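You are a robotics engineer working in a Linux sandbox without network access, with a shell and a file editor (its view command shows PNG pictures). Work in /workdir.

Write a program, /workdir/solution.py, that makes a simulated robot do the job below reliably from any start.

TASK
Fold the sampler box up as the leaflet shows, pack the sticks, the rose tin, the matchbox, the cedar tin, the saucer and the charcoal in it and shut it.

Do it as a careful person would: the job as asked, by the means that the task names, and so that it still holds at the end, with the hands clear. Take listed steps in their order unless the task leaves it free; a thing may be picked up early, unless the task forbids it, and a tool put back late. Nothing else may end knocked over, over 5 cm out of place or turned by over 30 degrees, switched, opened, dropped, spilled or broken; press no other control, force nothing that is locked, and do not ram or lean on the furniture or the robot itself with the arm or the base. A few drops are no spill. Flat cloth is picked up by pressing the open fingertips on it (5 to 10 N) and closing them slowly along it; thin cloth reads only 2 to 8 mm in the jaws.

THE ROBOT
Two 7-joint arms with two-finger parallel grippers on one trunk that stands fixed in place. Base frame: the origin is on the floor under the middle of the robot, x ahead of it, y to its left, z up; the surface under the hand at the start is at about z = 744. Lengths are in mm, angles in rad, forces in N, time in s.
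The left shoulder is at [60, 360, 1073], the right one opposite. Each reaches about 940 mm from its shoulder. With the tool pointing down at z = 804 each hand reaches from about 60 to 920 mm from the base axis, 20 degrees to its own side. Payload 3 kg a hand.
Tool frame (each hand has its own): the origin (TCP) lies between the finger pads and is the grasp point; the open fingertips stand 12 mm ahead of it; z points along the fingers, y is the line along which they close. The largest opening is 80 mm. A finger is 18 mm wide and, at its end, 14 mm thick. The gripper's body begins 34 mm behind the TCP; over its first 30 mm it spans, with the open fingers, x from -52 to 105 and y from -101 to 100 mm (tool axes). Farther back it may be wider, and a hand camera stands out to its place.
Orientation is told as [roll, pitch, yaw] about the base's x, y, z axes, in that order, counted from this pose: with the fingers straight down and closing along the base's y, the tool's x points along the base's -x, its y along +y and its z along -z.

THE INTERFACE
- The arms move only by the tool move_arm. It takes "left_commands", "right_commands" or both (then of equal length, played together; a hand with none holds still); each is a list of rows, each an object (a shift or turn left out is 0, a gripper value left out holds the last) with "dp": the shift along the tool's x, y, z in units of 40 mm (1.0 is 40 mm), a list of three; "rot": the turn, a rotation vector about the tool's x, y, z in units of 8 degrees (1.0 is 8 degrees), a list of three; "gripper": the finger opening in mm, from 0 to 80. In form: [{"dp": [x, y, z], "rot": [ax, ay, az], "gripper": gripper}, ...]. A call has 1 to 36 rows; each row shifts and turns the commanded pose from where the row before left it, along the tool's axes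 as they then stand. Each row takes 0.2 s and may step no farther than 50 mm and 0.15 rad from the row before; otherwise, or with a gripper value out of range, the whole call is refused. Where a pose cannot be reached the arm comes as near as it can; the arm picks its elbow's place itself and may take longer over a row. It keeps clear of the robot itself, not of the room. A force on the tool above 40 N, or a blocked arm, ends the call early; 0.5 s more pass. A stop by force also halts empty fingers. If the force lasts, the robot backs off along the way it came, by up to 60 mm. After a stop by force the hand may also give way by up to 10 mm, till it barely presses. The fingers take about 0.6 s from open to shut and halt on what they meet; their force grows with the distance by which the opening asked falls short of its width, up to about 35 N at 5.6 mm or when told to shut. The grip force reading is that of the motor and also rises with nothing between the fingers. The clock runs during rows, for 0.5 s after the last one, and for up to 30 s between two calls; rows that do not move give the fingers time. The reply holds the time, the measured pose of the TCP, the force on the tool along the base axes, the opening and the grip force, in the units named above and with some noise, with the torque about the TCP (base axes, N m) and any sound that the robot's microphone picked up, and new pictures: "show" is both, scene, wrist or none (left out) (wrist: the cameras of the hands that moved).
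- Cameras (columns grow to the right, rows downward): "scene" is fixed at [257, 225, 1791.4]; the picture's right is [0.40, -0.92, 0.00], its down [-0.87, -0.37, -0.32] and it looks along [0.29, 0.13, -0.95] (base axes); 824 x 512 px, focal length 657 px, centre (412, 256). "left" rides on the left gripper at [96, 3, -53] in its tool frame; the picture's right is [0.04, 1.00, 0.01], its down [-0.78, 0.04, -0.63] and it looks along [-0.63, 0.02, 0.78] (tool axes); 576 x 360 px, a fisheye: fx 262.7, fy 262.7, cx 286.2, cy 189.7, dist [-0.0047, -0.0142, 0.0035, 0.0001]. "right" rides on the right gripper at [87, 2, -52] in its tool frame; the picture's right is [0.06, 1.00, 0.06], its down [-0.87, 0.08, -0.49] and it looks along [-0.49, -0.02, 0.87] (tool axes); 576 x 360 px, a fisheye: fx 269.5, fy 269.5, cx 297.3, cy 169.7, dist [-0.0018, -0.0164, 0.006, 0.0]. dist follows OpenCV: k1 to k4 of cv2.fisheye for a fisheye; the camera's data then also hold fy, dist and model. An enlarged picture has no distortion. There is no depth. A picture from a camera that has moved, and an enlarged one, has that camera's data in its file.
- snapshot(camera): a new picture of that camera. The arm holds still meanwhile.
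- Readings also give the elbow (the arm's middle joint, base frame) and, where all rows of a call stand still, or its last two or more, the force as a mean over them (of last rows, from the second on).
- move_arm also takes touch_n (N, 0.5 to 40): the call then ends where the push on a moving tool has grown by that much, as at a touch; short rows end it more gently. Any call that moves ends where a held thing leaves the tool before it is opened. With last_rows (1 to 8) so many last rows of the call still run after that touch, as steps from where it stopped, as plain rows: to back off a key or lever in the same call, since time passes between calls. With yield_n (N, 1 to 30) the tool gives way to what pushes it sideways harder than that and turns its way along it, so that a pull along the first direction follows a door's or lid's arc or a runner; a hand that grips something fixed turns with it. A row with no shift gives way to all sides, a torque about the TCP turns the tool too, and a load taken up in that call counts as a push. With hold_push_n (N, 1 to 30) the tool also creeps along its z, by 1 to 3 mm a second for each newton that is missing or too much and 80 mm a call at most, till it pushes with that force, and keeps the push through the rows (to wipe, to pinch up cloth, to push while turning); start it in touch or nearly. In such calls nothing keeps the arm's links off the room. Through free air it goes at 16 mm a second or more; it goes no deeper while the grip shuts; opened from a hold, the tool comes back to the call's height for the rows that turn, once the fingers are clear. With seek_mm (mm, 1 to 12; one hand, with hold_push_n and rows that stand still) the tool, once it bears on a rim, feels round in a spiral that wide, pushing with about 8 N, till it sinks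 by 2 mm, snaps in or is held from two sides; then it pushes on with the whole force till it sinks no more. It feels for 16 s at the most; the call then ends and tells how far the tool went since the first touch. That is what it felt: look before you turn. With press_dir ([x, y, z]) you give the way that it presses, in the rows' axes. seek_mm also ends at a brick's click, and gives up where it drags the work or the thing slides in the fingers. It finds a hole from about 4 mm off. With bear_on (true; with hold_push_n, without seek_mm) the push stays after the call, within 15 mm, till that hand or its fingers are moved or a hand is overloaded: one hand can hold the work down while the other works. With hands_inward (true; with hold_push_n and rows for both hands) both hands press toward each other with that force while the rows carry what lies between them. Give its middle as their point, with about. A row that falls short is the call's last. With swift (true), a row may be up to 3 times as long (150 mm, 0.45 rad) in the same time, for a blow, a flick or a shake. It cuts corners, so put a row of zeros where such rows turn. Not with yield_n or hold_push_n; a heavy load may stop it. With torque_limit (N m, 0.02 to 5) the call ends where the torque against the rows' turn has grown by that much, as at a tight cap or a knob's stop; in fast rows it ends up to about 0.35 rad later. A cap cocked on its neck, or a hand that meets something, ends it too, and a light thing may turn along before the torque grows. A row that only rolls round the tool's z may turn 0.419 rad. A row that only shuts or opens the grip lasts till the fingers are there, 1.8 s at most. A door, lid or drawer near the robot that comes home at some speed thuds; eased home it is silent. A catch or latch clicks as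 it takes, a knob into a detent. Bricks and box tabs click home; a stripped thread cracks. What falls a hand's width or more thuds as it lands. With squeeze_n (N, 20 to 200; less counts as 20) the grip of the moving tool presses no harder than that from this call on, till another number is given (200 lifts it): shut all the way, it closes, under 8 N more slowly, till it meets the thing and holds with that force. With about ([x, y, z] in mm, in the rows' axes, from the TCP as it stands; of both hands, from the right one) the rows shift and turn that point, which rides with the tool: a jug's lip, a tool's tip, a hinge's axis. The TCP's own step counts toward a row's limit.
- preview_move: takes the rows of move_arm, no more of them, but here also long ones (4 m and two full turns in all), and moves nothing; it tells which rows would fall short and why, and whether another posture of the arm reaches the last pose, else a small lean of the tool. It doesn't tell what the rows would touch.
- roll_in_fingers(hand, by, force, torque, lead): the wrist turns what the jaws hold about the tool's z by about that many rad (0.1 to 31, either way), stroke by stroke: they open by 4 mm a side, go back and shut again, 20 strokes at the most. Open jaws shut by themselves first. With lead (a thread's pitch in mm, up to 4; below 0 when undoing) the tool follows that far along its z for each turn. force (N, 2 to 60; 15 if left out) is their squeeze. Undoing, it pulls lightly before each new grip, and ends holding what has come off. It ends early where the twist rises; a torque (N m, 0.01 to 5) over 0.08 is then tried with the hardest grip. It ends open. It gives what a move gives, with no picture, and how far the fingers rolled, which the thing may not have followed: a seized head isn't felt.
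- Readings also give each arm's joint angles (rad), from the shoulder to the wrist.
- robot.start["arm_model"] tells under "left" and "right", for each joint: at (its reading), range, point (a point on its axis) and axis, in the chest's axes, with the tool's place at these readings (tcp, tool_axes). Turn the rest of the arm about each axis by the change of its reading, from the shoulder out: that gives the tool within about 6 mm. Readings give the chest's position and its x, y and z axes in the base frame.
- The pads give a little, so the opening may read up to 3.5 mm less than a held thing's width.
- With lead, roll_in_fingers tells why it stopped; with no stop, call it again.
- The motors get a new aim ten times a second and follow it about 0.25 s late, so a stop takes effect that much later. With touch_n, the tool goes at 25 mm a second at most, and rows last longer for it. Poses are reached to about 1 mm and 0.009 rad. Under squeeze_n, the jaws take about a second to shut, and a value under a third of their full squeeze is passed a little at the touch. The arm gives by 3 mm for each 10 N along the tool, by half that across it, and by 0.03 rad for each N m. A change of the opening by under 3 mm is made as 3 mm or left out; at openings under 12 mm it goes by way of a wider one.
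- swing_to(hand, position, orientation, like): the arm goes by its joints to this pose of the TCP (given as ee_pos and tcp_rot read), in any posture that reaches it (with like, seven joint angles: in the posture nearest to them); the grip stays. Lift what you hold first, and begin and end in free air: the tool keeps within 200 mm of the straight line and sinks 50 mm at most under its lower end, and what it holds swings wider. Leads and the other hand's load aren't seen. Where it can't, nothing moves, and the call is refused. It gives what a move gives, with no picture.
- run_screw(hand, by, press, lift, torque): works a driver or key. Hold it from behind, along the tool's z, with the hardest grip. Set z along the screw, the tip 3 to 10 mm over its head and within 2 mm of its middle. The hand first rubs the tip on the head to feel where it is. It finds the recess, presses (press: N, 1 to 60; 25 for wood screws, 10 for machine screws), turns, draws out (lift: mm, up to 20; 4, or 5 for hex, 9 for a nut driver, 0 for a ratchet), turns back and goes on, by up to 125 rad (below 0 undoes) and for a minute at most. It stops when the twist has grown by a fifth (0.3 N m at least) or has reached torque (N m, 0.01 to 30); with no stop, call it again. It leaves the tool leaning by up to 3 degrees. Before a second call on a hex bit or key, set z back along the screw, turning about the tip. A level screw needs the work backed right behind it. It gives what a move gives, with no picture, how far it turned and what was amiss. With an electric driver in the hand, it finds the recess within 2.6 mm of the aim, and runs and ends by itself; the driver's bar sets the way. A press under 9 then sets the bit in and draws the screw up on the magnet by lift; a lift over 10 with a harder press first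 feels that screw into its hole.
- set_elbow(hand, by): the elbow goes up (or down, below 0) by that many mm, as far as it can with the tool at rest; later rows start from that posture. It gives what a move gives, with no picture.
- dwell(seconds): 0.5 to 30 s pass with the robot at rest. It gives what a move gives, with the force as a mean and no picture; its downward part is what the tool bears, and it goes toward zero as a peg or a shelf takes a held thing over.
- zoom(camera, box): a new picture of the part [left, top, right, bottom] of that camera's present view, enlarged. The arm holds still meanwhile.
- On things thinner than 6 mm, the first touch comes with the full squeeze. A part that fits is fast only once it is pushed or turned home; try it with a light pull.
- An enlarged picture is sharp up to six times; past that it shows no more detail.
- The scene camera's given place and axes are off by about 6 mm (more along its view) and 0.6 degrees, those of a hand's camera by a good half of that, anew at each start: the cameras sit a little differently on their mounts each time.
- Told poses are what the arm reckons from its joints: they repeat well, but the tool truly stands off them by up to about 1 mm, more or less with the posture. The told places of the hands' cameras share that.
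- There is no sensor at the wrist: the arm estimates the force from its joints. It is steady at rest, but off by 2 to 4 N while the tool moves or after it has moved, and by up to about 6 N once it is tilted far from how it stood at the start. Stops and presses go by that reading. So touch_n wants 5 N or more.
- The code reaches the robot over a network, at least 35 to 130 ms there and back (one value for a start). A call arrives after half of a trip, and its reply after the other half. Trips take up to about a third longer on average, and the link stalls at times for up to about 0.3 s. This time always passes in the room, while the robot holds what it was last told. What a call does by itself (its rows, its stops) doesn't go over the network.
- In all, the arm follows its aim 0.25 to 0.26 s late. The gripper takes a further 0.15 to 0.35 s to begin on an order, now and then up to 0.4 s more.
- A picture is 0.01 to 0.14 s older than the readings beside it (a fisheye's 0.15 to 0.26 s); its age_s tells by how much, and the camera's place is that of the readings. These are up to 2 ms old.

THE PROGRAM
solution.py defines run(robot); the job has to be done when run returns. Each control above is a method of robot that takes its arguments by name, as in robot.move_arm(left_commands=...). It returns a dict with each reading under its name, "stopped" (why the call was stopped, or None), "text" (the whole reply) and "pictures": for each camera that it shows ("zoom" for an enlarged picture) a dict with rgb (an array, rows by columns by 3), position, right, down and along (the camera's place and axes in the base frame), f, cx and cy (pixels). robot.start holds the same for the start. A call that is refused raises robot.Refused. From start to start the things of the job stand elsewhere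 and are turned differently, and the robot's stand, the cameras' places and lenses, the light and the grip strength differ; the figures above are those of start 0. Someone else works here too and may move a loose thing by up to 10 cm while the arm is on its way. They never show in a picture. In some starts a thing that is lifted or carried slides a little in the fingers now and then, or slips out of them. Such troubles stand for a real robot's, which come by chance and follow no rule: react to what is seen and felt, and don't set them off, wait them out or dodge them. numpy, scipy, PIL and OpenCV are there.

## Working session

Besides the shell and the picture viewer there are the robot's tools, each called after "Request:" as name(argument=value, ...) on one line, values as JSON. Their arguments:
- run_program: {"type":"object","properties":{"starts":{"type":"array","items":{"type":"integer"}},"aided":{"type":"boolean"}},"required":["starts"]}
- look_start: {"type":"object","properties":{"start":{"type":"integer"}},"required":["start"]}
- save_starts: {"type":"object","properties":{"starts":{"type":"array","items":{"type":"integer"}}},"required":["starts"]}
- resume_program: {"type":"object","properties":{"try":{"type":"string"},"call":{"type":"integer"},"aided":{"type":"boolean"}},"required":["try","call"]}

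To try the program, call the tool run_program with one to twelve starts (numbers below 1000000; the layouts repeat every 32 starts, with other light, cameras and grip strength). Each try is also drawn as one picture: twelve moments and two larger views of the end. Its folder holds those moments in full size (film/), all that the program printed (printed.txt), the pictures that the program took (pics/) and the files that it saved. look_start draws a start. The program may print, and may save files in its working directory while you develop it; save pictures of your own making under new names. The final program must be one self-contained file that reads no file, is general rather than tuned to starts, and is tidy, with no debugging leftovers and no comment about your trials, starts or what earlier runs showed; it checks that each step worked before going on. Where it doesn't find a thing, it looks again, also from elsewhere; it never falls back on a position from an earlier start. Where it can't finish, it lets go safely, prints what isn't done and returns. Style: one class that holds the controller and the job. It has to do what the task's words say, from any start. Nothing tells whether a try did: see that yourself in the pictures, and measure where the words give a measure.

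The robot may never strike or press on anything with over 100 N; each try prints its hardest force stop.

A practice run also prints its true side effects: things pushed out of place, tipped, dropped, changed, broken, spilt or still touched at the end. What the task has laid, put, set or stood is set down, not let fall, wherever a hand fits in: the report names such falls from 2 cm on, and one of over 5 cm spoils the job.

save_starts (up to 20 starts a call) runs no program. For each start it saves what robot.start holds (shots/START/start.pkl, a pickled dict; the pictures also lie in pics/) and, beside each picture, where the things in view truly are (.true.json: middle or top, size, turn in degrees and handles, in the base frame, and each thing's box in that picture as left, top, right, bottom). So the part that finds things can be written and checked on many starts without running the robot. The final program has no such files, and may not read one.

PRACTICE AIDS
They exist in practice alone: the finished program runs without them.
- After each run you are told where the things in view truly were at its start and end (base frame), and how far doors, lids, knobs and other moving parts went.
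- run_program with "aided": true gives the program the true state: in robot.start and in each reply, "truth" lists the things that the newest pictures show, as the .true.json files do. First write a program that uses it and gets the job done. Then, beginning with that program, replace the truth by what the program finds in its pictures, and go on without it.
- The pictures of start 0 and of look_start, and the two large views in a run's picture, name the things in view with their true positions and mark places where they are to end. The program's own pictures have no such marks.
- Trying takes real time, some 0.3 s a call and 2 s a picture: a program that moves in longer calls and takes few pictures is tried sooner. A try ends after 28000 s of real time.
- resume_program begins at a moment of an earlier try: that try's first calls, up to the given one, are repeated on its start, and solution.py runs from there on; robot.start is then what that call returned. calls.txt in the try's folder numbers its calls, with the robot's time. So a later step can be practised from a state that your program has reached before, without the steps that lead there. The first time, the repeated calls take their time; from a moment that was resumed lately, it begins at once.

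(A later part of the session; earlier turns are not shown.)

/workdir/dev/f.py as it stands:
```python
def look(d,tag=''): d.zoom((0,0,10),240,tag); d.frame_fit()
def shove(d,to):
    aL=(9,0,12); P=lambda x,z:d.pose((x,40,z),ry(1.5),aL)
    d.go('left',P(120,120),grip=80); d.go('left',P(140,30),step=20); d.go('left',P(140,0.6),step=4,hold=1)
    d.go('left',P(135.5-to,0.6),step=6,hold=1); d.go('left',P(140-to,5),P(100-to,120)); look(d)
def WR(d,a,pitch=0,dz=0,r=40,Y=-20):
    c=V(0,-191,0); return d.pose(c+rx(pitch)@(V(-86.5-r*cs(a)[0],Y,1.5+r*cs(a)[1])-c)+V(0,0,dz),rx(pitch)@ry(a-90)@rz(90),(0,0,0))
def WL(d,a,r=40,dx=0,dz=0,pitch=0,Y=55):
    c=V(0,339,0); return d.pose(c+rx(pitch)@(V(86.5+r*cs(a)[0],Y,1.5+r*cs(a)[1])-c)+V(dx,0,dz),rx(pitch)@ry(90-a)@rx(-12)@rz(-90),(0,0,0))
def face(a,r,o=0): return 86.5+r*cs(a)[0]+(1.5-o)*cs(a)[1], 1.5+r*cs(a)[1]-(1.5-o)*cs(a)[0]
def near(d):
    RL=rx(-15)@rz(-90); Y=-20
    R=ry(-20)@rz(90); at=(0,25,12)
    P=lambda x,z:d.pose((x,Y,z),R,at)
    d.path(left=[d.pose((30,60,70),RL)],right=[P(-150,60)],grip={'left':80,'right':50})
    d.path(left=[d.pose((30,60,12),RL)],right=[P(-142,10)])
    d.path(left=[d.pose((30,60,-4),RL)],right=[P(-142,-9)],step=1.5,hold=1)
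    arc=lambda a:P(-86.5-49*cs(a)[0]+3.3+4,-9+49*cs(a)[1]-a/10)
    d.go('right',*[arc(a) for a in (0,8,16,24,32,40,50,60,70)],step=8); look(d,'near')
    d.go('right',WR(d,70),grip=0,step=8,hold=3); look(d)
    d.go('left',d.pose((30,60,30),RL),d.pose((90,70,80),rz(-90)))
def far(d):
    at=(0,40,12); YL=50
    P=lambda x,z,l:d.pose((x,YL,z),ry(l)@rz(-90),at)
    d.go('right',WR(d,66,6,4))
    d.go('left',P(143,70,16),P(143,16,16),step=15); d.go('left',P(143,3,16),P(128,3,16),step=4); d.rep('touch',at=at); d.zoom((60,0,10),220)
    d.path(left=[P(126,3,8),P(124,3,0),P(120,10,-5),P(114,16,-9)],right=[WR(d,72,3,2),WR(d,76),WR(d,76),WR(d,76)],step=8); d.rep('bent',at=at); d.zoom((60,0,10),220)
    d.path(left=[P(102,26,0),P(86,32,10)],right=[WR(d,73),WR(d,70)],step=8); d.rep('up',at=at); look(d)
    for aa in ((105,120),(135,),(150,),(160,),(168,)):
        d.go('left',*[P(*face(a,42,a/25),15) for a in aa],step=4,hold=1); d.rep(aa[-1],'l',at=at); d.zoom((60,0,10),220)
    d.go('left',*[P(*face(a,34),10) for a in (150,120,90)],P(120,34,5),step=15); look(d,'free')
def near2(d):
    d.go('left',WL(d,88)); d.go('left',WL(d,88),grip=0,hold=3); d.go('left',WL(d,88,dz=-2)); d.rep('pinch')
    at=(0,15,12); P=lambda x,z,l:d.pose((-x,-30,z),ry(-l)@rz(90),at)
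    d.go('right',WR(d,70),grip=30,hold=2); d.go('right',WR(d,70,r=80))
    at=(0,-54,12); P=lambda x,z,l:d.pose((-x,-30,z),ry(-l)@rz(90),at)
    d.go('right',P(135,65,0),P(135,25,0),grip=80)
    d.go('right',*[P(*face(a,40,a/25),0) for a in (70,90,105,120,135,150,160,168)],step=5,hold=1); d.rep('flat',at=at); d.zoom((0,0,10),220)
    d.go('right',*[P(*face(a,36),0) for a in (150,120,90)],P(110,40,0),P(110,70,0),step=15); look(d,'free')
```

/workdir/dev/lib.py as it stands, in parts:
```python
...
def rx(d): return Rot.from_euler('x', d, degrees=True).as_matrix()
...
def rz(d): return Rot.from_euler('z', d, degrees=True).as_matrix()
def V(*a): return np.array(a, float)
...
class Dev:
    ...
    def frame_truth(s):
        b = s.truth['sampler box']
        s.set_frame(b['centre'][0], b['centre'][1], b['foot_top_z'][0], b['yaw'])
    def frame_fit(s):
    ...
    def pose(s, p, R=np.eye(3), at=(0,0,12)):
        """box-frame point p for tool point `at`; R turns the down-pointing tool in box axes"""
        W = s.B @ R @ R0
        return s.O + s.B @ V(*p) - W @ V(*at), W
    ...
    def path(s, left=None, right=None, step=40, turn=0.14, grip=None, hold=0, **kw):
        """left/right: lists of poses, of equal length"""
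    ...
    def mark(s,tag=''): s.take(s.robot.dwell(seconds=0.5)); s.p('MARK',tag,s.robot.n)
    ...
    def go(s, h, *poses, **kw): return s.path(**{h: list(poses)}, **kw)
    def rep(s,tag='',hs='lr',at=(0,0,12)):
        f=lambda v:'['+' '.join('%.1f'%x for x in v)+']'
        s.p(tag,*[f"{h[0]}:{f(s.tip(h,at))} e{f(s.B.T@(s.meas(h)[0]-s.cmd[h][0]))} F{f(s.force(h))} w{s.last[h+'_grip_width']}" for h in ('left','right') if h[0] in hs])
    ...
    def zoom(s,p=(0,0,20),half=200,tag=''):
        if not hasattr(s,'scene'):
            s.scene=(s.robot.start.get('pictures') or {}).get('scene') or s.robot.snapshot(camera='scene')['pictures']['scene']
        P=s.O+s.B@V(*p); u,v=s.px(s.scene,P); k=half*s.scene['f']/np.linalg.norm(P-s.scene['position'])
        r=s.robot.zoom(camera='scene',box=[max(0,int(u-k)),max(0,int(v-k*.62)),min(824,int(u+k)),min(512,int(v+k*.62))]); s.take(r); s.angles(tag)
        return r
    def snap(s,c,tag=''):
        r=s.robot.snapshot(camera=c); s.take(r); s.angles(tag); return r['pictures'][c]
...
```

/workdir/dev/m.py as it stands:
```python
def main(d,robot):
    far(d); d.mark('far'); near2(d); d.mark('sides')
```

Request:
resume_program(try="030_start19", call=15, aided=true)

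```text
start 19: the program ran to its end; ended at 61 s after 30 calls; force stops 1, the hardest at 41 N; side effects: sampler right side is still touched; sampler left side is still touched; picture: runs/031_start19/film.png
truly, at the start (base frame, mm): sampler box middle [532.0, -71.0, 739.0], turned -15.0 degrees; sticks middle [502.0, -563.0, 748.0], turned -30.0 degrees; sampler box inside top [532.0, -69.0, 741.0], turned -15.0 degrees; rose tin middle [621.0, -540.0, 749.0], turned 9.0 degrees; matchbox middle [433.0, -312.0, 746.0], turned 71.0 degrees; cedar tin middle [674.0, -407.0, 749.0], turned 176.0 degrees; saucer middle [564.0, -416.0, 746.0], turned -179.0 degrees; charcoal middle [598.0, -337.0, 748.0], turned -97.0 degrees; sampler box left side middle [424.0, -41.0, 739.0], turned to 0.0 degrees (shut 90.0, open 0.0); sampler box left back ear middle [454.0, 65.0, 739.0], turned to 0.0 degrees (shut 90.0, open 0.0); sampler box back wall middle [561.0, 37.0, 739.0], turned to -0.0 degrees (shut 90.0, open 0.0); sampler box left front ear middle [395.0, -150.0, 739.0], turned to -0.0 degrees (shut 90.0, open 0.0); sampler box front wall middle [502.0, -178.0, 739.0], turned to -0.0 degrees (shut 90.0, open 0.0); sampler box right side middle [639.0, -100.0, 739.0], turned to 0.0 degrees (shut 90.0, open 0.0); sampler box right back ear middle [668.0, 7.0, 739.0], turned to 0.0 degrees (shut 90.0, open 0.0); sampler box wall top middle [495.0, -205.0, 739.0], turned to -0.0 degrees (shut 90.0, open 0.0)
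truly, at the end (base frame, mm): sampler box middle [512.0, -62.0, 739.0], turned -13.0 degrees; sticks middle [502.0, -563.0, 748.0], turned -30.0 degrees; sampler box inside top [513.0, -60.0, 741.0], turned -13.0 degrees; rose tin middle [621.0, -540.0, 749.0], turned 9.0 degrees; matchbox middle [433.0, -312.0, 746.0], turned 71.0 degrees; cedar tin middle [674.0, -407.0, 749.0], turned 176.0 degrees; saucer middle [564.0, -416.0, 746.0], turned -179.0 degrees; charcoal middle [598.0, -337.0, 748.0], turned -97.0 degrees; sampler box left side middle [447.0, -47.0, 754.0], turned to 142.3 degrees (shut 90.0, open 0.0); sampler box right side middle [597.0, -81.0, 764.0], turned to 89.5 degrees (shut 90.0, open 0.0); sampler box right back ear middle [627.0, 25.0, 764.0], turned to -13.9 degrees (shut 90.0, open 0.0); sampler box left front ear middle [419.0, -156.0, 759.0], turned to -11.6 degrees (shut 90.0, open 0.0); sampler box back wall middle [537.0, 47.0, 739.0], turned to -0.0 degrees (shut 90.0, open 0.0); sampler box left back ear middle [468.0, 61.0, 759.0], turned to -11.8 degrees (shut 90.0, open 0.0); sampler box front wall middle [488.0, -171.0, 739.0], turned to 0.0 degrees (shut 90.0, open 0.0); sampler box wall top middle [482.0, -198.0, 739.0], turned to 1.1 degrees (shut 90.0, open 0.0)
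truly, parts that move: sampler box left side turns from 90 (shut) to 0 (open) degrees: 0 at the start, 0 to 142.3 on the way, 142.3 at the end; sampler box left back ear turns from 90 (shut) to 0 (open) degrees: 0 at the start, -11.8 to 0 on the way, -11.8 at the end; sampler box back wall turns from 90 (shut) to 0 (open) degrees: -0 at the start, -2.4 to 0.1 on the way, -0 at the end; sampler box left front ear turns from 90 (shut) to 0 (open) degrees: -0 at the start, -11.6 to 0.2 on the way, -11.6 at the end; sampler box front wall turns from 90 (shut) to 0 (open) degrees: -0 at the start, -0 to 2.1 on the way, 0 at the end; sampler box right side turns from 90 (shut) to 0 (open) degrees: 0 at the start, 0 to 150.6 on the way, 89.5 at the end; sampler box right back ear turns from 90 (shut) to 0 (open) degrees: 0 at the start, -31.8 to 0.6 on the way, -13.9 at the end; sampler box wall top turns from 90 (shut) to 0 (open) degrees: -0 at the start, -0 to 1.3 on the way, 1.1 at the end
```

```bash
cd /workdir && W=480 P=8 dev/show 4
```

```text
runs/031_start19
touch l:[130.3 50.2 3.8] e[2.1 0.1 0.5] F[6.5 -0.5 0.0] w79.9 r:[-136.3 -22.4 32.0] e[-1.6 -0.2 -1.0] F[-1.3 1.7 -1.9] w2.2
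   >>  BW=-2 FW=2 LS=64 RBE=1 RFE=3 box[-0.9 -1.1 17. ] yaw-13.0 tilt7
bent l:[120.3 52.5 20.5] e[6.2 2.0 4.2] F[14.0 3.8 3.1] w79.9 r:[-135.8 -20.3 23.4] e[-3.5 0.1 4.2] F[-7.6 -1.5 10.7] w2.2
   >>  FW=1 LS=77 RBE=1 RS=42 WT=1 box[-4.6  1.1  1. ] yaw-13.0 tilt0
up l:[90.0 51.5 36.9] e[3.7 1.1 4.3] F[5.2 3.2 6.6] w79.9 r:[-137.6 -20.2 18.5] e[-3.6 0.1 3.9] F[-8.6 -2.7 11.4] w2.2
   >>  FW=1 LS=72 RBE=1 RS=79 WT=1 box[-4.6  1.1  1. ] yaw-13.0 tilt0
120 l:[64.8 49.6 37.3] e[2.0 -0.5 0.8] F[4.7 1.1 -0.2] w79.9
   >>  LS=71 RBE=0 RS=125 WT=1 box[1.8 0.8 1. ] yaw-13.0 tilt0
135 l:[57.9 49.7 31.4] e[3.5 -0.4 2.5] F[7.6 -0.2 1.8] w79.9
   >>  LS=71 RBE=-3 RS=137 WT=1 box[1.8 0.8 1. ] yaw-13.0 tilt0
150 l:[54.9 49.4 28.3] e[6.3 -0.7 8.5] F[8.9 1.0 14.8] w79.9
   >>  LS=71 RBE=-11 RS=143 WT=1 box[1.8 0.8 1. ] yaw-13.0 tilt0
160 l:[52.9 49.7 25.6] e[6.6 -0.5 12.7] F[5.0 3.3 24.8] w79.9
   >>  LS=71 RBE=-22 RS=147 WT=1 box[1.8 0.8 1. ] yaw-13.0 tilt0
168 l:[52.0 49.6 23.2] e[6.5 -0.7 16.2] F[1.9 3.9 32.2] w79.6
   >>  LS=71 RBE=-32 RS=151 WT=1 box[1.8 0.8 1. ] yaw-13.0 tilt0
   >> free LS=70 RBE=-14 RS=84 WT=1 box[4.  0.3 1. ] yaw-14.0 tilt0
MARK far 37
pinch l:[88.0 52.1 30.2] e[0.6 -0.4 2.4] F[-0.2 -0.6 3.1] w2.9 r:[-96.7 -18.8 31.2] e[-0.8 1.5 3.4] F[-1.2 1.8 8.1] w2.2
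   stopped: stopped in row 28 (right hand): the force on the tool passed its limit at 41 N (the readings are from after the stop); the commanded pose is now the measured one
ABORT l:[92.0 54.0 30.2] e[4.3 1.6 2.4] F[4.8 2.4 -0.7] w2.9 r:[-103.6 -28.1 21.9] e[0.0 0.0 0.0] F[-4.7 0.6 8.6] w79.6
   q l [0.002, 0.927, 0.637, 1.716, -0.487, 0.641, -0.984]
   q r [-1.609, -0.525, 2.51, 2.482, 0.908, 0.307, -1.237]
   >>  LBE=-12 LFE=-12 LS=142 RBE=-14 RS=90 WT=1 box[5.9 0.5 1. ] yaw-13.0 tilt0
```

```bash
cd /workdir && python3 - <<'EOF'
s=open('dev/f.py').read()
s=s.replace("""    d.go('left',d.pose((30,60,30),RL),d.pose((90,70,80),rz(-90)))
""","""    d.go('left',d.pose((30,60,30),RL),d.pose((90,180,100),RL))
    d.go('right',*[WR(d,a) for a in (80,90,100,110,120,128,120,110,100,90,80,70)],turn=.15)
""")
s=s.replace("""    for aa in ((105,120),(135,),(150,),(160,),(168,)):
        d.go('left',*[P(*face(a,42,a/25),15) for a in aa],step=4,hold=1); d.rep(aa[-1],'l',at=at); d.zoom((60,0,10),220)
    d.go('left',*[P(*face(a,34),10) for a in (150,120,90)],P(120,34,5),step=15); look(d,'free')
""","""    d.go('left',*[P(*face(a,40,4),10) for a in (105,118,130)],step=6,hold=1); d.rep('over','l',at=at); look(d)
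    d.go('left',WL(d,85),step=15); d.go('left',WL(d,85),grip=0,hold=3); d.rep('pinch')
    d.go('right',WR(d,70),grip=30,hold=2); d.go('right',WR(d,70,r=80)); look(d)
    d.go('left',WL(d,90),WL(d,90,dx=15),WL(d,90,dx=15,dz=-2)); look(d)
""")
s=s.replace("pitch=0,Y=55):\n    c=V(0,339,0)","pitch=0,Y=65):\n    c=V(0,86.5,0)")
s=s[:s.index('def near2')]+'''
def front_ears(d):
    R=rx(15)@rz(90)
    for sg,dx,z in ((-1,14,24),(1,0,20)):
        P=lambda x,y,z=z:d.pose((sg*(x+dx),y,z),R)
        d.go('right',P(116,-124,80),P(116,-124),grip=0)
        d.go('right',P(70,-120),P(52,-105),P(45,-82),P(52,-68),P(59,-60),step=12); d.rep('in','r'); d.zoom((0,-30,30),200)
        d.go('right',P(45,-82),P(45,-120),P(45,-120,80),step=20); look(d,'free')
def front_wall(d):
    at=(0,28,12); X=-30
    P=lambda y,z,l=0:d.pose((X,y,z),rx(l),at)
    d.path(left=[WL(d,90,pitch=-4.5)],right=[P(-200,70)],grip={'right':28}); d.zoom((0,-100,10),200)
    d.p(d.B.T@(V(*d.truth['sampler box inner wall']['centre'])-d.O))
    d.go('right',P(-200,15),step=15); d.go('right',P(-200,4),P(-189,4),step=4); d.rep('touch',at=at); d.snap('right')
    d.path(left=[WL(d,90,dz=-3)],right=[P(-184,12)],step=4); d.rep('bent',at=at); d.zoom((0,-100,10),200)
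    d.go('right',P(-170,36),P(-150,58),P(-125,74),step=10); d.rep('up',at=at); d.zoom((0,-100,10),200)
    d.go('right',P(-100,78),P(-80,76,5),step=10); d.rep('up',at=at); d.zoom((0,-100,10),200); d.mark('fw up')
    d.go('right',P(-60,70,10),P(-45,62,12),P(-34,58,12),step=8); d.rep('over',at=at); d.zoom((0,-100,10),200); d.snap('right')
    for p in ((-33,46,12),(-33,32,8),(-40,17,0)):
        d.go('right',P(*p),step=4); d.rep('fork',at=at); d.zoom((0,-100,10),200); d.snap('right')
    d.go('right',P(-55,17),grip=0,hold=3); d.rep('squeeze'); d.zoom((0,-100,10),200); d.snap('right')
    d.go('right',P(-55,17),grip=40,hold=3); d.zoom((0,-100,10),200); d.snap('right')
'''
open('dev/f.py','w').write(s)
open('dev/m.py','w').write("def main(d,robot):\n    d.frame_truth(); d.frame_fit(); shove(d,35); near(d); d.mark('near'); far(d); d.mark('far'); front_ears(d); d.mark('ears'); front_wall(d); d.mark('front')\n")
EOF
dev/mk dev/m.py
```

```text
(no output)
```

Request:
run_program(starts=[19], aided=true)

```text
start 19: the program ran to its end; ended at 55 s after 37 calls; force stops 1, the hardest at 40 N; side effects: sampler right side is still touched; sampler left front ear is still touched; picture: runs/032_start19/film.png
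truly, at the start (base frame, mm): sampler box middle [532.0, -71.0, 739.0], turned -15.0 degrees; sticks middle [502.0, -563.0, 748.0], turned -30.0 degrees; sampler box inside top [532.0, -69.0, 741.0], turned -15.0 degrees; rose tin middle [621.0, -540.0, 749.0], turned 9.0 degrees; matchbox middle [433.0, -312.0, 746.0], turned 71.0 degrees; cedar tin middle [674.0, -407.0, 749.0], turned 176.0 degrees; saucer middle [564.0, -416.0, 746.0], turned -179.0 degrees; charcoal middle [598.0, -337.0, 748.0], turned -97.0 degrees; sampler box left side middle [424.0, -41.0, 739.0], turned to 0.0 degrees (shut 90.0, open 0.0); sampler box left back ear middle [454.0, 65.0, 739.0], turned to 0.0 degrees (shut 90.0, open 0.0); sampler box back wall middle [561.0, 37.0, 739.0], turned to -0.0 degrees (shut 90.0, open 0.0); sampler box left front ear middle [395.0, -150.0, 739.0], turned to -0.0 degrees (shut 90.0, open 0.0); sampler box front wall middle [502.0, -178.0, 739.0], turned to -0.0 degrees (shut 90.0, open 0.0); sampler box right side middle [639.0, -100.0, 739.0], turned to 0.0 degrees (shut 90.0, open 0.0); sampler box right back ear middle [668.0, 7.0, 739.0], turned to 0.0 degrees (shut 90.0, open 0.0); sampler box wall top middle [495.0, -205.0, 739.0], turned to -0.0 degrees (shut 90.0, open 0.0)
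truly, at the end (base frame, mm): sampler box middle [518.0, -70.0, 739.0], turned -13.0 degrees; sticks middle [502.0, -563.0, 748.0], turned -30.0 degrees; sampler box inside top [518.0, -68.0, 741.0], turned -13.0 degrees; rose tin middle [621.0, -540.0, 749.0], turned 9.0 degrees; matchbox middle [433.0, -312.0, 746.0], turned 71.0 degrees; cedar tin middle [674.0, -407.0, 749.0], turned 176.0 degrees; saucer middle [564.0, -416.0, 746.0], turned -179.0 degrees; charcoal middle [598.0, -337.0, 748.0], turned -97.0 degrees; sampler box left front ear middle [397.0, -157.0, 761.0], turned to 1.0 degrees (shut 90.0, open 0.0); sampler box right back ear middle [627.0, 18.0, 764.0], turned to -0.1 degrees (shut 90.0, open 0.0); sampler box right side middle [602.0, -90.0, 764.0], turned to 89.7 degrees (shut 90.0, open 0.0); sampler box back wall middle [543.0, 38.0, 739.0], turned to -0.0 degrees (shut 90.0, open 0.0); sampler box left side middle [422.0, -48.0, 761.0], turned to 61.4 degrees (shut 90.0, open 0.0); sampler box wall top middle [486.0, -206.0, 739.0], turned to 0.8 degrees (shut 90.0, open 0.0); sampler box front wall middle [492.0, -178.0, 739.0], turned to 0.0 degrees (shut 90.0, open 0.0); sampler box inner wall middle [479.0, -232.0, 740.0], turned to 0.5 degrees (shut 90.0, open 0.0)
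truly, parts that move: sampler box left side turns from 90 (shut) to 0 (open) degrees: 0 at the start, 0 to 77.8 on the way, 61.4 at the end; sampler box left back ear turns from 90 (shut) to 0 (open) degrees: 0 at the start, 0 to 0 on the way, 0 at the end; sampler box back wall turns from 90 (shut) to 0 (open) degrees: -0 at the start, -2.4 to 0.1 on the way, -0 at the end; sampler box left front ear turns from 90 (shut) to 0 (open) degrees: -0 at the start, -0 to 1 on the way, 1 at the end; sampler box front wall turns from 90 (shut) to 0 (open) degrees: -0 at the start, -0 to 2.1 on the way, 0 at the end; sampler box right side turns from 90 (shut) to 0 (open) degrees: 0 at the start, 0 to 132.4 on the way, 89.7 at the end; sampler box right back ear turns from 90 (shut) to 0 (open) degrees: 0 at the start, -0.1 to 0.4 on the way, -0.1 at the end; sampler box wall top turns from 90 (shut) to 0 (open) degrees: -0 at the start, -0 to 0.8 on the way, 0.8 at the end
```

```bash
cd /workdir && W=480 P=8 dev/show 4
```

```text
runs/032_start19
   >>  box[-35.    0.6   1. ] yaw-15.0 tilt0
   >> near LS=64 box[ 4.2 -0.1  1. ] yaw-15.0 tilt0
   >>  LS=68 box[ 2.6 -0.   1. ] yaw-14.0 tilt0
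MARK near 16
touch l:[130.0 50.4 4.0] e[1.9 0.2 0.9] F[6.3 0.4 -1.2] w79.9 r:[-136.4 -22.5 32.1] e[-1.8 -0.2 -0.7] F[-3.7 1.1 -1.7] w2.2
   >>  BW=-2 FW=2 LS=65 WT=1 box[-1.5 -2.6 18. ] yaw-14.0 tilt6
bent l:[119.5 52.0 21.2] e[5.4 1.6 4.8] F[13.0 3.8 2.2] w79.9 r:[-135.4 -20.2 23.7] e[-3.1 -0.1 4.4] F[-11.0 -4.6 16.1] w2.2
   >>  FW=1 LS=78 RS=44 WT=1 box[-3.9 -1.1  1. ] yaw-13.0 tilt0
up l:[87.9 50.2 33.4] e[1.8 0.1 1.1] F[6.2 -0.1 -1.4] w79.9 r:[-136.2 -19.5 18.5] e[-2.3 0.6 4.1] F[-5.7 0.2 9.8] w2.2
   >>  FW=1 LS=71 RS=84 WT=1 box[-2.  -0.7  2. ] yaw-13.0 tilt0
over l:[60.3 49.6 32.6] e[1.3 -0.4 1.8] F[3.5 -0.3 0.8] w79.9
   >>  LS=71 RS=132 WT=1 box[0.4 0.6 1. ] yaw-13.0 tilt0
pinch l:[90.7 62.2 31.0] e[1.7 -0.3 1.4] F[3.4 0.3 -2.3] w2.9 r:[-95.3 -18.1 31.2] e[-1.3 0.9 3.4] F[-3.0 -0.4 12.5] w2.2
   >>  LS=62 RS=85 box[ 0.5 -1.6  1. ] yaw-13.0 tilt0
   >>  LS=61 RS=89 box[14.2 -1.8  1. ] yaw-13.0 tilt0
MARK far 34
   stopped: stopped in row 3 (right hand): the force on the tool passed its limit at 40 N (the readings are from after the stop); the commanded pose is now the measured one
ABORT l:[88.4 62.2 31.1] e[1.1 -2.1 3.3] F[0.8 -0.2 -1.2] w2.9 r:[-122.8 -123.8 23.7] e[0.0 0.0 0.0] F[1.5 0.5 -0.6] w0.0
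   q l [0.009, 0.929, 0.627, 1.7, -0.492, 0.637, -0.993]
   q r [-1.7, -0.387, 2.449, 2.669, 1.742, 0.382, -2.236]
   >>  IW=0 LFE=1 LS=61 RS=90 WT=1 box[ 2.2 -0.5  1. ] yaw-13.0 tilt0
```

```bash
cd /workdir && sed -i 's/P(116,-124,80),P(116,-124)/P(132,-124,80),P(132,-124)/' dev/f.py && echo "def main(d,robot):
    front_ears(d); d.mark('ears'); front_wall(d); d.mark('front')" > dev/m.py && dev/mk dev/m.py 032_start19 34
```

```text
(no output)
```

Request:
resume_program(try="032_start19", call=34, aided=true)

```text
start 19: the program ran to its end; ended at 73 s after 16 calls; force stops 1, the hardest at 51 N; side effects: sampler right side is still touched; sampler matches is still touched; picture: runs/033_start19/film.png
truly, at the start (base frame, mm): sampler box middle [532.0, -71.0, 739.0], turned -15.0 degrees; sticks middle [502.0, -563.0, 748.0], turned -30.0 degrees; sampler box inside top [532.0, -69.0, 741.0], turned -15.0 degrees; rose tin middle [621.0, -540.0, 749.0], turned 9.0 degrees; matchbox middle [433.0, -312.0, 746.0], turned 71.0 degrees; cedar tin middle [674.0, -407.0, 749.0], turned 176.0 degrees; saucer middle [564.0, -416.0, 746.0], turned -179.0 degrees; charcoal middle [598.0, -337.0, 748.0], turned -97.0 degrees; sampler box left side middle [424.0, -41.0, 739.0], turned to 0.0 degrees (shut 90.0, open 0.0); sampler box left back ear middle [454.0, 65.0, 739.0], turned to 0.0 degrees (shut 90.0, open 0.0); sampler box back wall middle [561.0, 37.0, 739.0], turned to -0.0 degrees (shut 90.0, open 0.0); sampler box left front ear middle [395.0, -150.0, 739.0], turned to -0.0 degrees (shut 90.0, open 0.0); sampler box front wall middle [502.0, -178.0, 739.0], turned to -0.0 degrees (shut 90.0, open 0.0); sampler box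 right side middle [639.0, -100.0, 739.0], turned to 0.0 degrees (shut 90.0, open 0.0); sampler box right back ear middle [668.0, 7.0, 739.0], turned to 0.0 degrees (shut 90.0, open 0.0); sampler box wall top middle [495.0, -205.0, 739.0], turned to -0.0 degrees (shut 90.0, open 0.0)
truly, at the end (base frame, mm): sampler box middle [518.0, -70.0, 745.0], turned -13.0 degrees; sticks middle [502.0, -563.0, 748.0], turned -30.0 degrees; sampler box inside top [518.0, -68.0, 746.0], turned -13.0 degrees; rose tin middle [621.0, -540.0, 749.0], turned 9.0 degrees; matchbox middle [433.0, -313.0, 746.0], turned 71.0 degrees; cedar tin middle [674.0, -407.0, 749.0], turned 176.0 degrees; saucer middle [564.0, -416.0, 746.0], turned -179.0 degrees; charcoal middle [598.0, -337.0, 748.0], turned -97.0 degrees; sampler box right back ear middle [628.0, 19.0, 763.0], turned to -0.1 degrees (shut 90.0, open 0.0); sampler box right side middle [602.0, -89.0, 770.0], turned to 89.6 degrees (shut 90.0, open 0.0); sampler box inner wall middle [479.0, -232.0, 755.0], turned to 0.5 degrees (shut 90.0, open 0.0); sampler box wall top middle [485.0, -205.0, 753.0], turned to 0.8 degrees (shut 90.0, open 0.0); sampler box back wall middle [543.0, 38.0, 740.0], turned to 2.4 degrees (shut 90.0, open 0.0); sampler box front wall middle [492.0, -178.0, 751.0], turned to 0.0 degrees (shut 90.0, open 0.0); sampler box left front ear middle [422.0, -135.0, 787.0], turned to 81.4 degrees (shut 90.0, open 0.0); sampler box right front ear middle [554.0, -166.0, 775.0], turned to 83.6 degrees (shut 90.0, open 0.0)
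truly, parts that move: sampler box left side turns from 90 (shut) to 0 (open) degrees: 0 at the start, 0 to 77.8 on the way, 53.6 at the end; sampler box left back ear turns from 90 (shut) to 0 (open) degrees: 0 at the start, 0 to 0 on the way, 0 at the end; sampler box back wall turns from 90 (shut) to 0 (open) degrees: -0 at the start, -2.4 to 2.5 on the way, 2.4 at the end; sampler box left front ear turns from 90 (shut) to 0 (open) degrees: -0 at the start, -0 to 159.5 on the way, 81.4 at the end; sampler box front wall turns from 90 (shut) to 0 (open) degrees: -0 at the start, -0 to 2.1 on the way, 0 at the end; sampler box right side turns from 90 (shut) to 0 (open) degrees: 0 at the start, 0 to 132.4 on the way, 89.6 at the end; sampler box right back ear turns from 90 (shut) to 0 (open) degrees: 0 at the start, -0.1 to 0.4 on the way, -0.1 at the end; sampler box wall top turns from 90 (shut) to 0 (open) degrees: -0 at the start, -0 to 0.8 on the way, 0.8 at the end
```

```bash
cd /workdir && W=480 P=8 dev/show 4
```

```text
runs/033_start19
in r:[-73.1 -60.4 23.8] e[-0.1 -0.3 -0.2] F[5.8 -0.5 -1.3] w0.0
   >>  IW=0 LFE=160 LS=54 RS=90 WT=1 box[1.7 1.4 1. ] yaw-14.0 tilt0
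   >> free IW=0 LFE=82 LS=54 RS=90 WT=1 box[ 2.2 -0.5  1. ] yaw-13.0 tilt0
in r:[58.3 -60.5 19.0] e[-0.7 -0.5 -1.0] F[-0.1 -0.5 1.4] w0.0
   >>  IW=0 LFE=81 RFE=163 RS=90 WT=1 box[ 0.1 -0.2  1. ] yaw-13.0 tilt0
   >> free IW=0 LFE=81 RFE=84 RS=90 WT=1 box[ 0.1 -0.2  1. ] yaw-13.0 tilt0
MARK ears 46
   >>  BW=2 IW=0 LFE=81 RFE=84 RS=90 WT=1 box[-0.   0.1  8. ] yaw-13.0 tilt4
[  -0.9 -166.5   19. ]
   stopped: stopped in row 4 (right hand): the force on the tool passed its limit at 51 N (the readings are from after the stop); the commanded pose is now the measured one
ABORT l:[86.8 64.5 33.0] e[0.4 -0.7 1.5] F[0.2 -1.1 -0.2] w2.9 r:[-31.0 -228.8 15.8] e[0.0 0.0 0.0] F[1.6 3.3 1.0] w28.1
   q l [-0.042, 0.944, 0.665, 1.717, -0.466, 0.609, -1.04]
   q r [-1.693, -0.682, 2.161, 2.595, 1.374, 0.565, -0.52]
   >>  BW=2 IW=0 LFE=81 RFE=84 RS=90 WT=1 box[-0.   0.1  7. ] yaw-13.0 tilt3
```

```bash
cd /workdir && echo "def main(d,robot):
    p,R=WL(d,90,dz=1); d.go('left',(p,R),(p+d.B@V(0,45,0),R),step=12); look(d); front_wall(d); d.mark('front')" > dev/m.py && dev/mk dev/m.py 033_start19 46
```

```text
(no output)
```

Request:
resume_program(try="033_start19", call=46, aided=true)

```text
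start 19: the program ran to its end; ended at 86 s after 20 calls; force stops 1, the hardest at 43 N; side effects: sampler inner is still touched; sampler right side is still touched; picture: runs/034_start19/film.png
truly, at the start (base frame, mm): sampler box middle [532.0, -71.0, 739.0], turned -15.0 degrees; sticks middle [502.0, -563.0, 748.0], turned -30.0 degrees; sampler box inside top [532.0, -69.0, 741.0], turned -15.0 degrees; rose tin middle [621.0, -540.0, 749.0], turned 9.0 degrees; matchbox middle [433.0, -312.0, 746.0], turned 71.0 degrees; cedar tin middle [674.0, -407.0, 749.0], turned 176.0 degrees; saucer middle [564.0, -416.0, 746.0], turned -179.0 degrees; charcoal middle [598.0, -337.0, 748.0], turned -97.0 degrees; sampler box left side middle [424.0, -41.0, 739.0], turned to 0.0 degrees (shut 90.0, open 0.0); sampler box left back ear middle [454.0, 65.0, 739.0], turned to 0.0 degrees (shut 90.0, open 0.0); sampler box back wall middle [561.0, 37.0, 739.0], turned to -0.0 degrees (shut 90.0, open 0.0); sampler box left front ear middle [395.0, -150.0, 739.0], turned to -0.0 degrees (shut 90.0, open 0.0); sampler box front wall middle [502.0, -178.0, 739.0], turned to -0.0 degrees (shut 90.0, open 0.0); sampler box right side middle [639.0, -100.0, 739.0], turned to 0.0 degrees (shut 90.0, open 0.0); sampler box right back ear middle [668.0, 7.0, 739.0], turned to 0.0 degrees (shut 90.0, open 0.0); sampler box wall top middle [495.0, -205.0, 739.0], turned to -0.0 degrees (shut 90.0, open 0.0)
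truly, at the end (base frame, mm): sampler box middle [530.0, -24.0, 739.0], turned -14.0 degrees; sticks middle [502.0, -563.0, 748.0], turned -30.0 degrees; sampler box inside top [531.0, -23.0, 741.0], turned -14.0 degrees; rose tin middle [621.0, -540.0, 749.0], turned 9.0 degrees; matchbox middle [433.0, -312.0, 746.0], turned 71.0 degrees; cedar tin middle [674.0, -407.0, 749.0], turned 176.0 degrees; saucer middle [564.0, -416.0, 746.0], turned -179.0 degrees; charcoal middle [598.0, -337.0, 748.0], turned -97.0 degrees; sampler box inner wall middle [517.0, -78.0, 796.0], turned to 7.6 degrees (shut 90.0, open 0.0); sampler box wall top middle [511.0, -104.0, 789.0], turned to 68.9 degrees (shut 90.0, open 0.0); sampler box right back ear middle [641.0, 63.0, 764.0], turned to -0.1 degrees (shut 90.0, open 0.0); sampler box front wall middle [510.0, -108.0, 764.0], turned to 91.3 degrees (shut 90.0, open 0.0); sampler box left front ear middle [440.0, -66.0, 770.0], turned to 135.3 degrees (shut 90.0, open 0.0); sampler box right side middle [614.0, -45.0, 764.0], turned to 89.7 degrees (shut 90.0, open 0.0); sampler box right front ear middle [570.0, -110.0, 764.0], turned to 109.5 degrees (shut 90.0, open 0.0); sampler box back wall middle [557.0, 84.0, 739.0], turned to 0.0 degrees (shut 90.0, open 0.0)
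truly, parts that move: sampler box left side turns from 90 (shut) to 0 (open) degrees: 0 at the start, 0 to 65.7 on the way, 65.7 at the end; sampler box left back ear turns from 90 (shut) to 0 (open) degrees: 0 at the start, 0 to 0 on the way, 0 at the end; sampler box back wall turns from 90 (shut) to 0 (open) degrees: -0 at the start, -0 to 2.5 on the way, 0 at the end; sampler box left front ear turns from 90 (shut) to 0 (open) degrees: -0 at the start, -0 to 159.5 on the way, 135.3 at the end; sampler box front wall turns from 90 (shut) to 0 (open) degrees: -0 at the start, -0 to 91.7 on the way, 91.3 at the end; sampler box right side turns from 90 (shut) to 0 (open) degrees: 0 at the start, 0 to 89.9 on the way, 89.7 at the end; sampler box right back ear turns from 90 (shut) to 0 (open) degrees: 0 at the start, -0.1 to 0 on the way, -0.1 at the end; sampler box wall top turns from 90 (shut) to 0 (open) degrees: -0 at the start, -0 to 71.3 on the way, 68.9 at the end
```

```bash
cd /workdir && W=480 P=12 dev/show 4
```

```text
runs/034_start19
   >>  IW=0 LFE=81 RFE=84 RS=90 WT=1 box[ 0.1 43.3  1. ] yaw-13.0 tilt0
   >>  BW=2 IW=0 LFE=81 RFE=84 RS=90 WT=1 box[ 0.4 -1.4  8. ] yaw-13.0 tilt4
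[   2.1 -167.4   21. ]
touch l:[116.1 66.8 33.0] e[1.6 1.7 1.5] F[0.5 2.9 0.8] w2.9 r:[-30.8 -191.0 2.8] e[-0.7 -2.0 -1.2] F[-0.5 -4.2 -0.3] w27.4
   >>  BW=2 IW=0 LFE=81 RFE=84 RS=90 WT=1 box[1.5 2.9 7. ] yaw-13.0 tilt3
bent l:[116.7 64.5 31.0] e[2.2 2.1 4.2] F[-0.5 6.0 5.6] w2.9 r:[-30.5 -186.5 10.5] e[-0.4 -2.5 -1.5] F[0.6 -6.7 0.6] w27.4
   >>  FW=8 IW=5 LFE=81 RFE=84 RS=90 WT=6 box[1.5 2.9 1. ] yaw-14.0 tilt0
up l:[117.1 64.3 31.0] e[2.5 2.0 4.2] F[0.6 5.3 5.1] w2.9 r:[-30.5 -125.7 73.5] e[-0.4 -0.7 -0.5] F[1.5 -2.5 -0.2] w27.7
   >>  FW=37 IW=12 LFE=81 RFE=86 RS=90 WT=41 box[1.5 2.9 1. ] yaw-14.0 tilt0
up l:[116.8 63.9 31.0] e[2.3 1.7 4.2] F[-0.5 4.9 5.5] w2.9 r:[-30.5 -80.7 75.7] e[-0.4 -0.7 -0.3] F[1.8 -3.0 1.9] w27.7
   >>  FW=60 IW=11 LFE=87 RFE=88 RS=90 WT=64 box[1.5 2.9 1. ] yaw-14.0 tilt0
MARK fw up 61
over l:[117.1 64.4 31.0] e[2.6 2.2 4.2] F[1.5 5.3 4.3] w2.9 r:[-29.7 -38.3 61.3] e[0.1 -4.2 3.4] F[-2.4 -10.6 18.7] w28.4
   >>  FW=92 IW=6 LFE=139 LS=66 RFE=120 RS=90 WT=71 box[1.5 2.9 1. ] yaw-14.0 tilt0
   >>  FW=92 IW=6 LFE=139 LS=66 RFE=120 RS=90 WT=71 box[1.5 2.9 1. ] yaw-14.0 tilt0
   stopped: stopped in row 4 (right hand): the force on the tool passed its limit at 43 N (the readings are from after the stop); the commanded pose is now the measured one
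ABORT l:[89.0 65.6 31.1] e[2.5 3.1 4.3] F[0.3 2.5 -0.6] w2.9 r:[-28.9 -64.8 56.9] e[0.0 0.0 0.0] F[0.4 -0.9 6.3] w28.1
   q l [-0.08, 0.906, 0.634, 1.752, -0.482, 0.621, -1.072]
   q r [-1.536, -0.667, 2.18, 2.334, 1.342, 0.649, -0.175]
   >>  FW=91 IW=8 LFE=135 RFE=110 RS=90 WT=69 box[1.3 3.9 1. ] yaw-14.0 tilt0
```

```bash
cd /workdir && cat > dev/m.py <<'EOF'
def main(d,robot):
    at=(0,14,12); X=-30; look(d)
    P=lambda y,z,l=0:d.pose((X,y,z),rx(l),at)
    d.go('right',P(-74,72,10),P(-62,66,12),step=8); d.rep('over',at=at); d.zoom((0,-100,10),200); d.snap('right')
    for p in ((-62,56,12),(-62,46,12),(-62,32,8),(-62,17,0)):
        d.go('right',P(*p),step=3); d.rep('fork','r',at=at); d.zoom((0,-100,10),200); d.snap('right')
    d.go('right',P(-69,17),grip=0,hold=3); d.rep('squeeze'); d.zoom((0,-100,10),200); d.snap('right')
    d.go('right',P(-69,17),grip=40,hold=3); d.zoom((0,-100,10),200); d.snap('right')
EOF
dev/mk dev/m.py 034_start19 61
```

```text
(no output)
```

Request:
resume_program(try="034_start19", call=61, aided=true)

```text
start 19: the program ran to its end; ended at 89 s after 13 calls; force stops 1, the hardest at 48 N; side effects: sampler inner is still touched; sampler right side is still touched; picture: runs/035_start19/film.png
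truly, at the start (base frame, mm): sampler box middle [532.0, -71.0, 739.0], turned -15.0 degrees; sticks middle [502.0, -563.0, 748.0], turned -30.0 degrees; sampler box inside top [532.0, -69.0, 741.0], turned -15.0 degrees; rose tin middle [621.0, -540.0, 749.0], turned 9.0 degrees; matchbox middle [433.0, -312.0, 746.0], turned 71.0 degrees; cedar tin middle [674.0, -407.0, 749.0], turned 176.0 degrees; saucer middle [564.0, -416.0, 746.0], turned -179.0 degrees; charcoal middle [598.0, -337.0, 748.0], turned -97.0 degrees; sampler box left side middle [424.0, -41.0, 739.0], turned to 0.0 degrees (shut 90.0, open 0.0); sampler box left back ear middle [454.0, 65.0, 739.0], turned to 0.0 degrees (shut 90.0, open 0.0); sampler box back wall middle [561.0, 37.0, 739.0], turned to -0.0 degrees (shut 90.0, open 0.0); sampler box left front ear middle [395.0, -150.0, 739.0], turned to -0.0 degrees (shut 90.0, open 0.0); sampler box front wall middle [502.0, -178.0, 739.0], turned to -0.0 degrees (shut 90.0, open 0.0); sampler box right side middle [639.0, -100.0, 739.0], turned to 0.0 degrees (shut 90.0, open 0.0); sampler box right back ear middle [668.0, 7.0, 739.0], turned to 0.0 degrees (shut 90.0, open 0.0); sampler box wall top middle [495.0, -205.0, 739.0], turned to -0.0 degrees (shut 90.0, open 0.0)
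truly, at the end (base frame, mm): sampler box middle [530.0, -26.0, 739.0], turned -13.0 degrees; sticks middle [502.0, -563.0, 748.0], turned -30.0 degrees; sampler box inside top [530.0, -25.0, 741.0], turned -13.0 degrees; rose tin middle [621.0, -540.0, 749.0], turned 9.0 degrees; matchbox middle [433.0, -312.0, 746.0], turned 71.0 degrees; cedar tin middle [674.0, -407.0, 749.0], turned 176.0 degrees; saucer middle [564.0, -416.0, 746.0], turned -179.0 degrees; charcoal middle [598.0, -337.0, 748.0], turned -97.0 degrees; sampler box wall top middle [511.0, -107.0, 789.0], turned to 74.1 degrees (shut 90.0, open 0.0); sampler box inner wall middle [517.0, -81.0, 794.0], turned to 6.9 degrees (shut 90.0, open 0.0); sampler box right back ear middle [640.0, 61.0, 764.0], turned to -0.1 degrees (shut 90.0, open 0.0); sampler box front wall middle [510.0, -111.0, 764.0], turned to 90.1 degrees (shut 90.0, open 0.0); sampler box left front ear middle [436.0, -67.0, 770.0], turned to 138.6 degrees (shut 90.0, open 0.0); sampler box right side middle [614.0, -46.0, 764.0], turned to 90.0 degrees (shut 90.0, open 0.0); sampler box right front ear middle [566.0, -121.0, 764.0], turned to 89.6 degrees (shut 90.0, open 0.0); sampler box back wall middle [556.0, 82.0, 739.0], turned to 0.0 degrees (shut 90.0, open 0.0)
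truly, parts that move: sampler box left side turns from 90 (shut) to 0 (open) degrees: 0 at the start, 0 to 0 on the way, 0 at the end; sampler box left back ear turns from 90 (shut) to 0 (open) degrees: 0 at the start, 0 to 0 on the way, 0 at the end; sampler box back wall turns from 90 (shut) to 0 (open) degrees: -0 at the start, -0 to 2.5 on the way, 0 at the end; sampler box left front ear turns from 90 (shut) to 0 (open) degrees: -0 at the start, -0 to 141 on the way, 138.6 at the end; sampler box front wall turns from 90 (shut) to 0 (open) degrees: -0 at the start, -0 to 90.5 on the way, 90.1 at the end; sampler box right side turns from 90 (shut) to 0 (open) degrees: 0 at the start, 0 to 90 on the way, 90 at the end; sampler box right back ear turns from 90 (shut) to 0 (open) degrees: 0 at the start, -0.1 to 0 on the way, -0.1 at the end; sampler box wall top turns from 90 (shut) to 0 (open) degrees: -0 at the start, -0 to 74.3 on the way, 74.1 at the end
```

```bash
cd /workdir && W=480 P=12 dev/show 4
```

```text
runs/035_start19
   >>  FW=60 IW=11 LFE=87 RFE=88 RS=90 WT=64 box[1.5 2.9 1. ] yaw-14.0 tilt0
over l:[100.7 62.4 31.0] e[2.2 1.5 4.2] F[-0.5 4.5 5.8] w2.9 r:[-30.6 -62.6 65.3] e[-0.5 -0.7 -0.7] F[2.9 -0.5 1.9] w28.1
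   >>  FW=90 IW=9 LFE=124 RFE=90 RS=90 WT=60 box[ 0.3 -0.6  1. ] yaw-14.0 tilt0
   >>  FW=90 IW=9 LFE=124 RFE=90 RS=90 WT=60 box[ 0.3 -0.6  1. ] yaw-14.0 tilt0
fork r:[-30.5 -61.5 58.1] e[-0.4 0.4 2.0] F[-0.1 1.0 8.9] w28.4
   >>  FW=89 IW=10 LFE=135 RFE=90 RS=90 WT=70 box[ 0.3 -0.6  1. ] yaw-14.0 tilt0
   >>  FW=89 IW=10 LFE=135 RFE=90 RS=90 WT=70 box[ 0.3 -0.6  1. ] yaw-14.0 tilt0
fork r:[-30.3 -60.8 56.0] e[-0.2 1.2 10.0] F[-2.6 2.5 30.6] w28.4
   >>  FW=90 IW=10 LFE=141 RFE=90 RS=90 WT=74 box[ 0.3 -0.6  1. ] yaw-14.0 tilt0
   >>  FW=90 IW=10 LFE=141 RFE=90 RS=90 WT=74 box[ 0.3 -0.6  1. ] yaw-14.0 tilt0
   stopped: stopped in row 3 (right hand): the force on the tool passed its limit at 48 N (the readings are from after the stop); the commanded pose is now the measured one
ABORT l:[86.5 62.1 31.0] e[2.0 1.3 4.2] F[0.3 0.7 -1.2] w2.9 r:[-29.6 -74.2 54.3] e[0.0 0.0 0.0] F[0.4 2.4 5.9] w28.1
   q l [-0.077, 0.904, 0.632, 1.756, -0.482, 0.616, -1.065]
   q r [-1.536, -0.674, 2.173, 2.34, 1.337, 0.658, -0.173]
   >>  FW=90 IW=7 LFE=138 RFE=90 RS=90 WT=74 box[ 0.3 -0.6  1. ] yaw-13.0 tilt0
```

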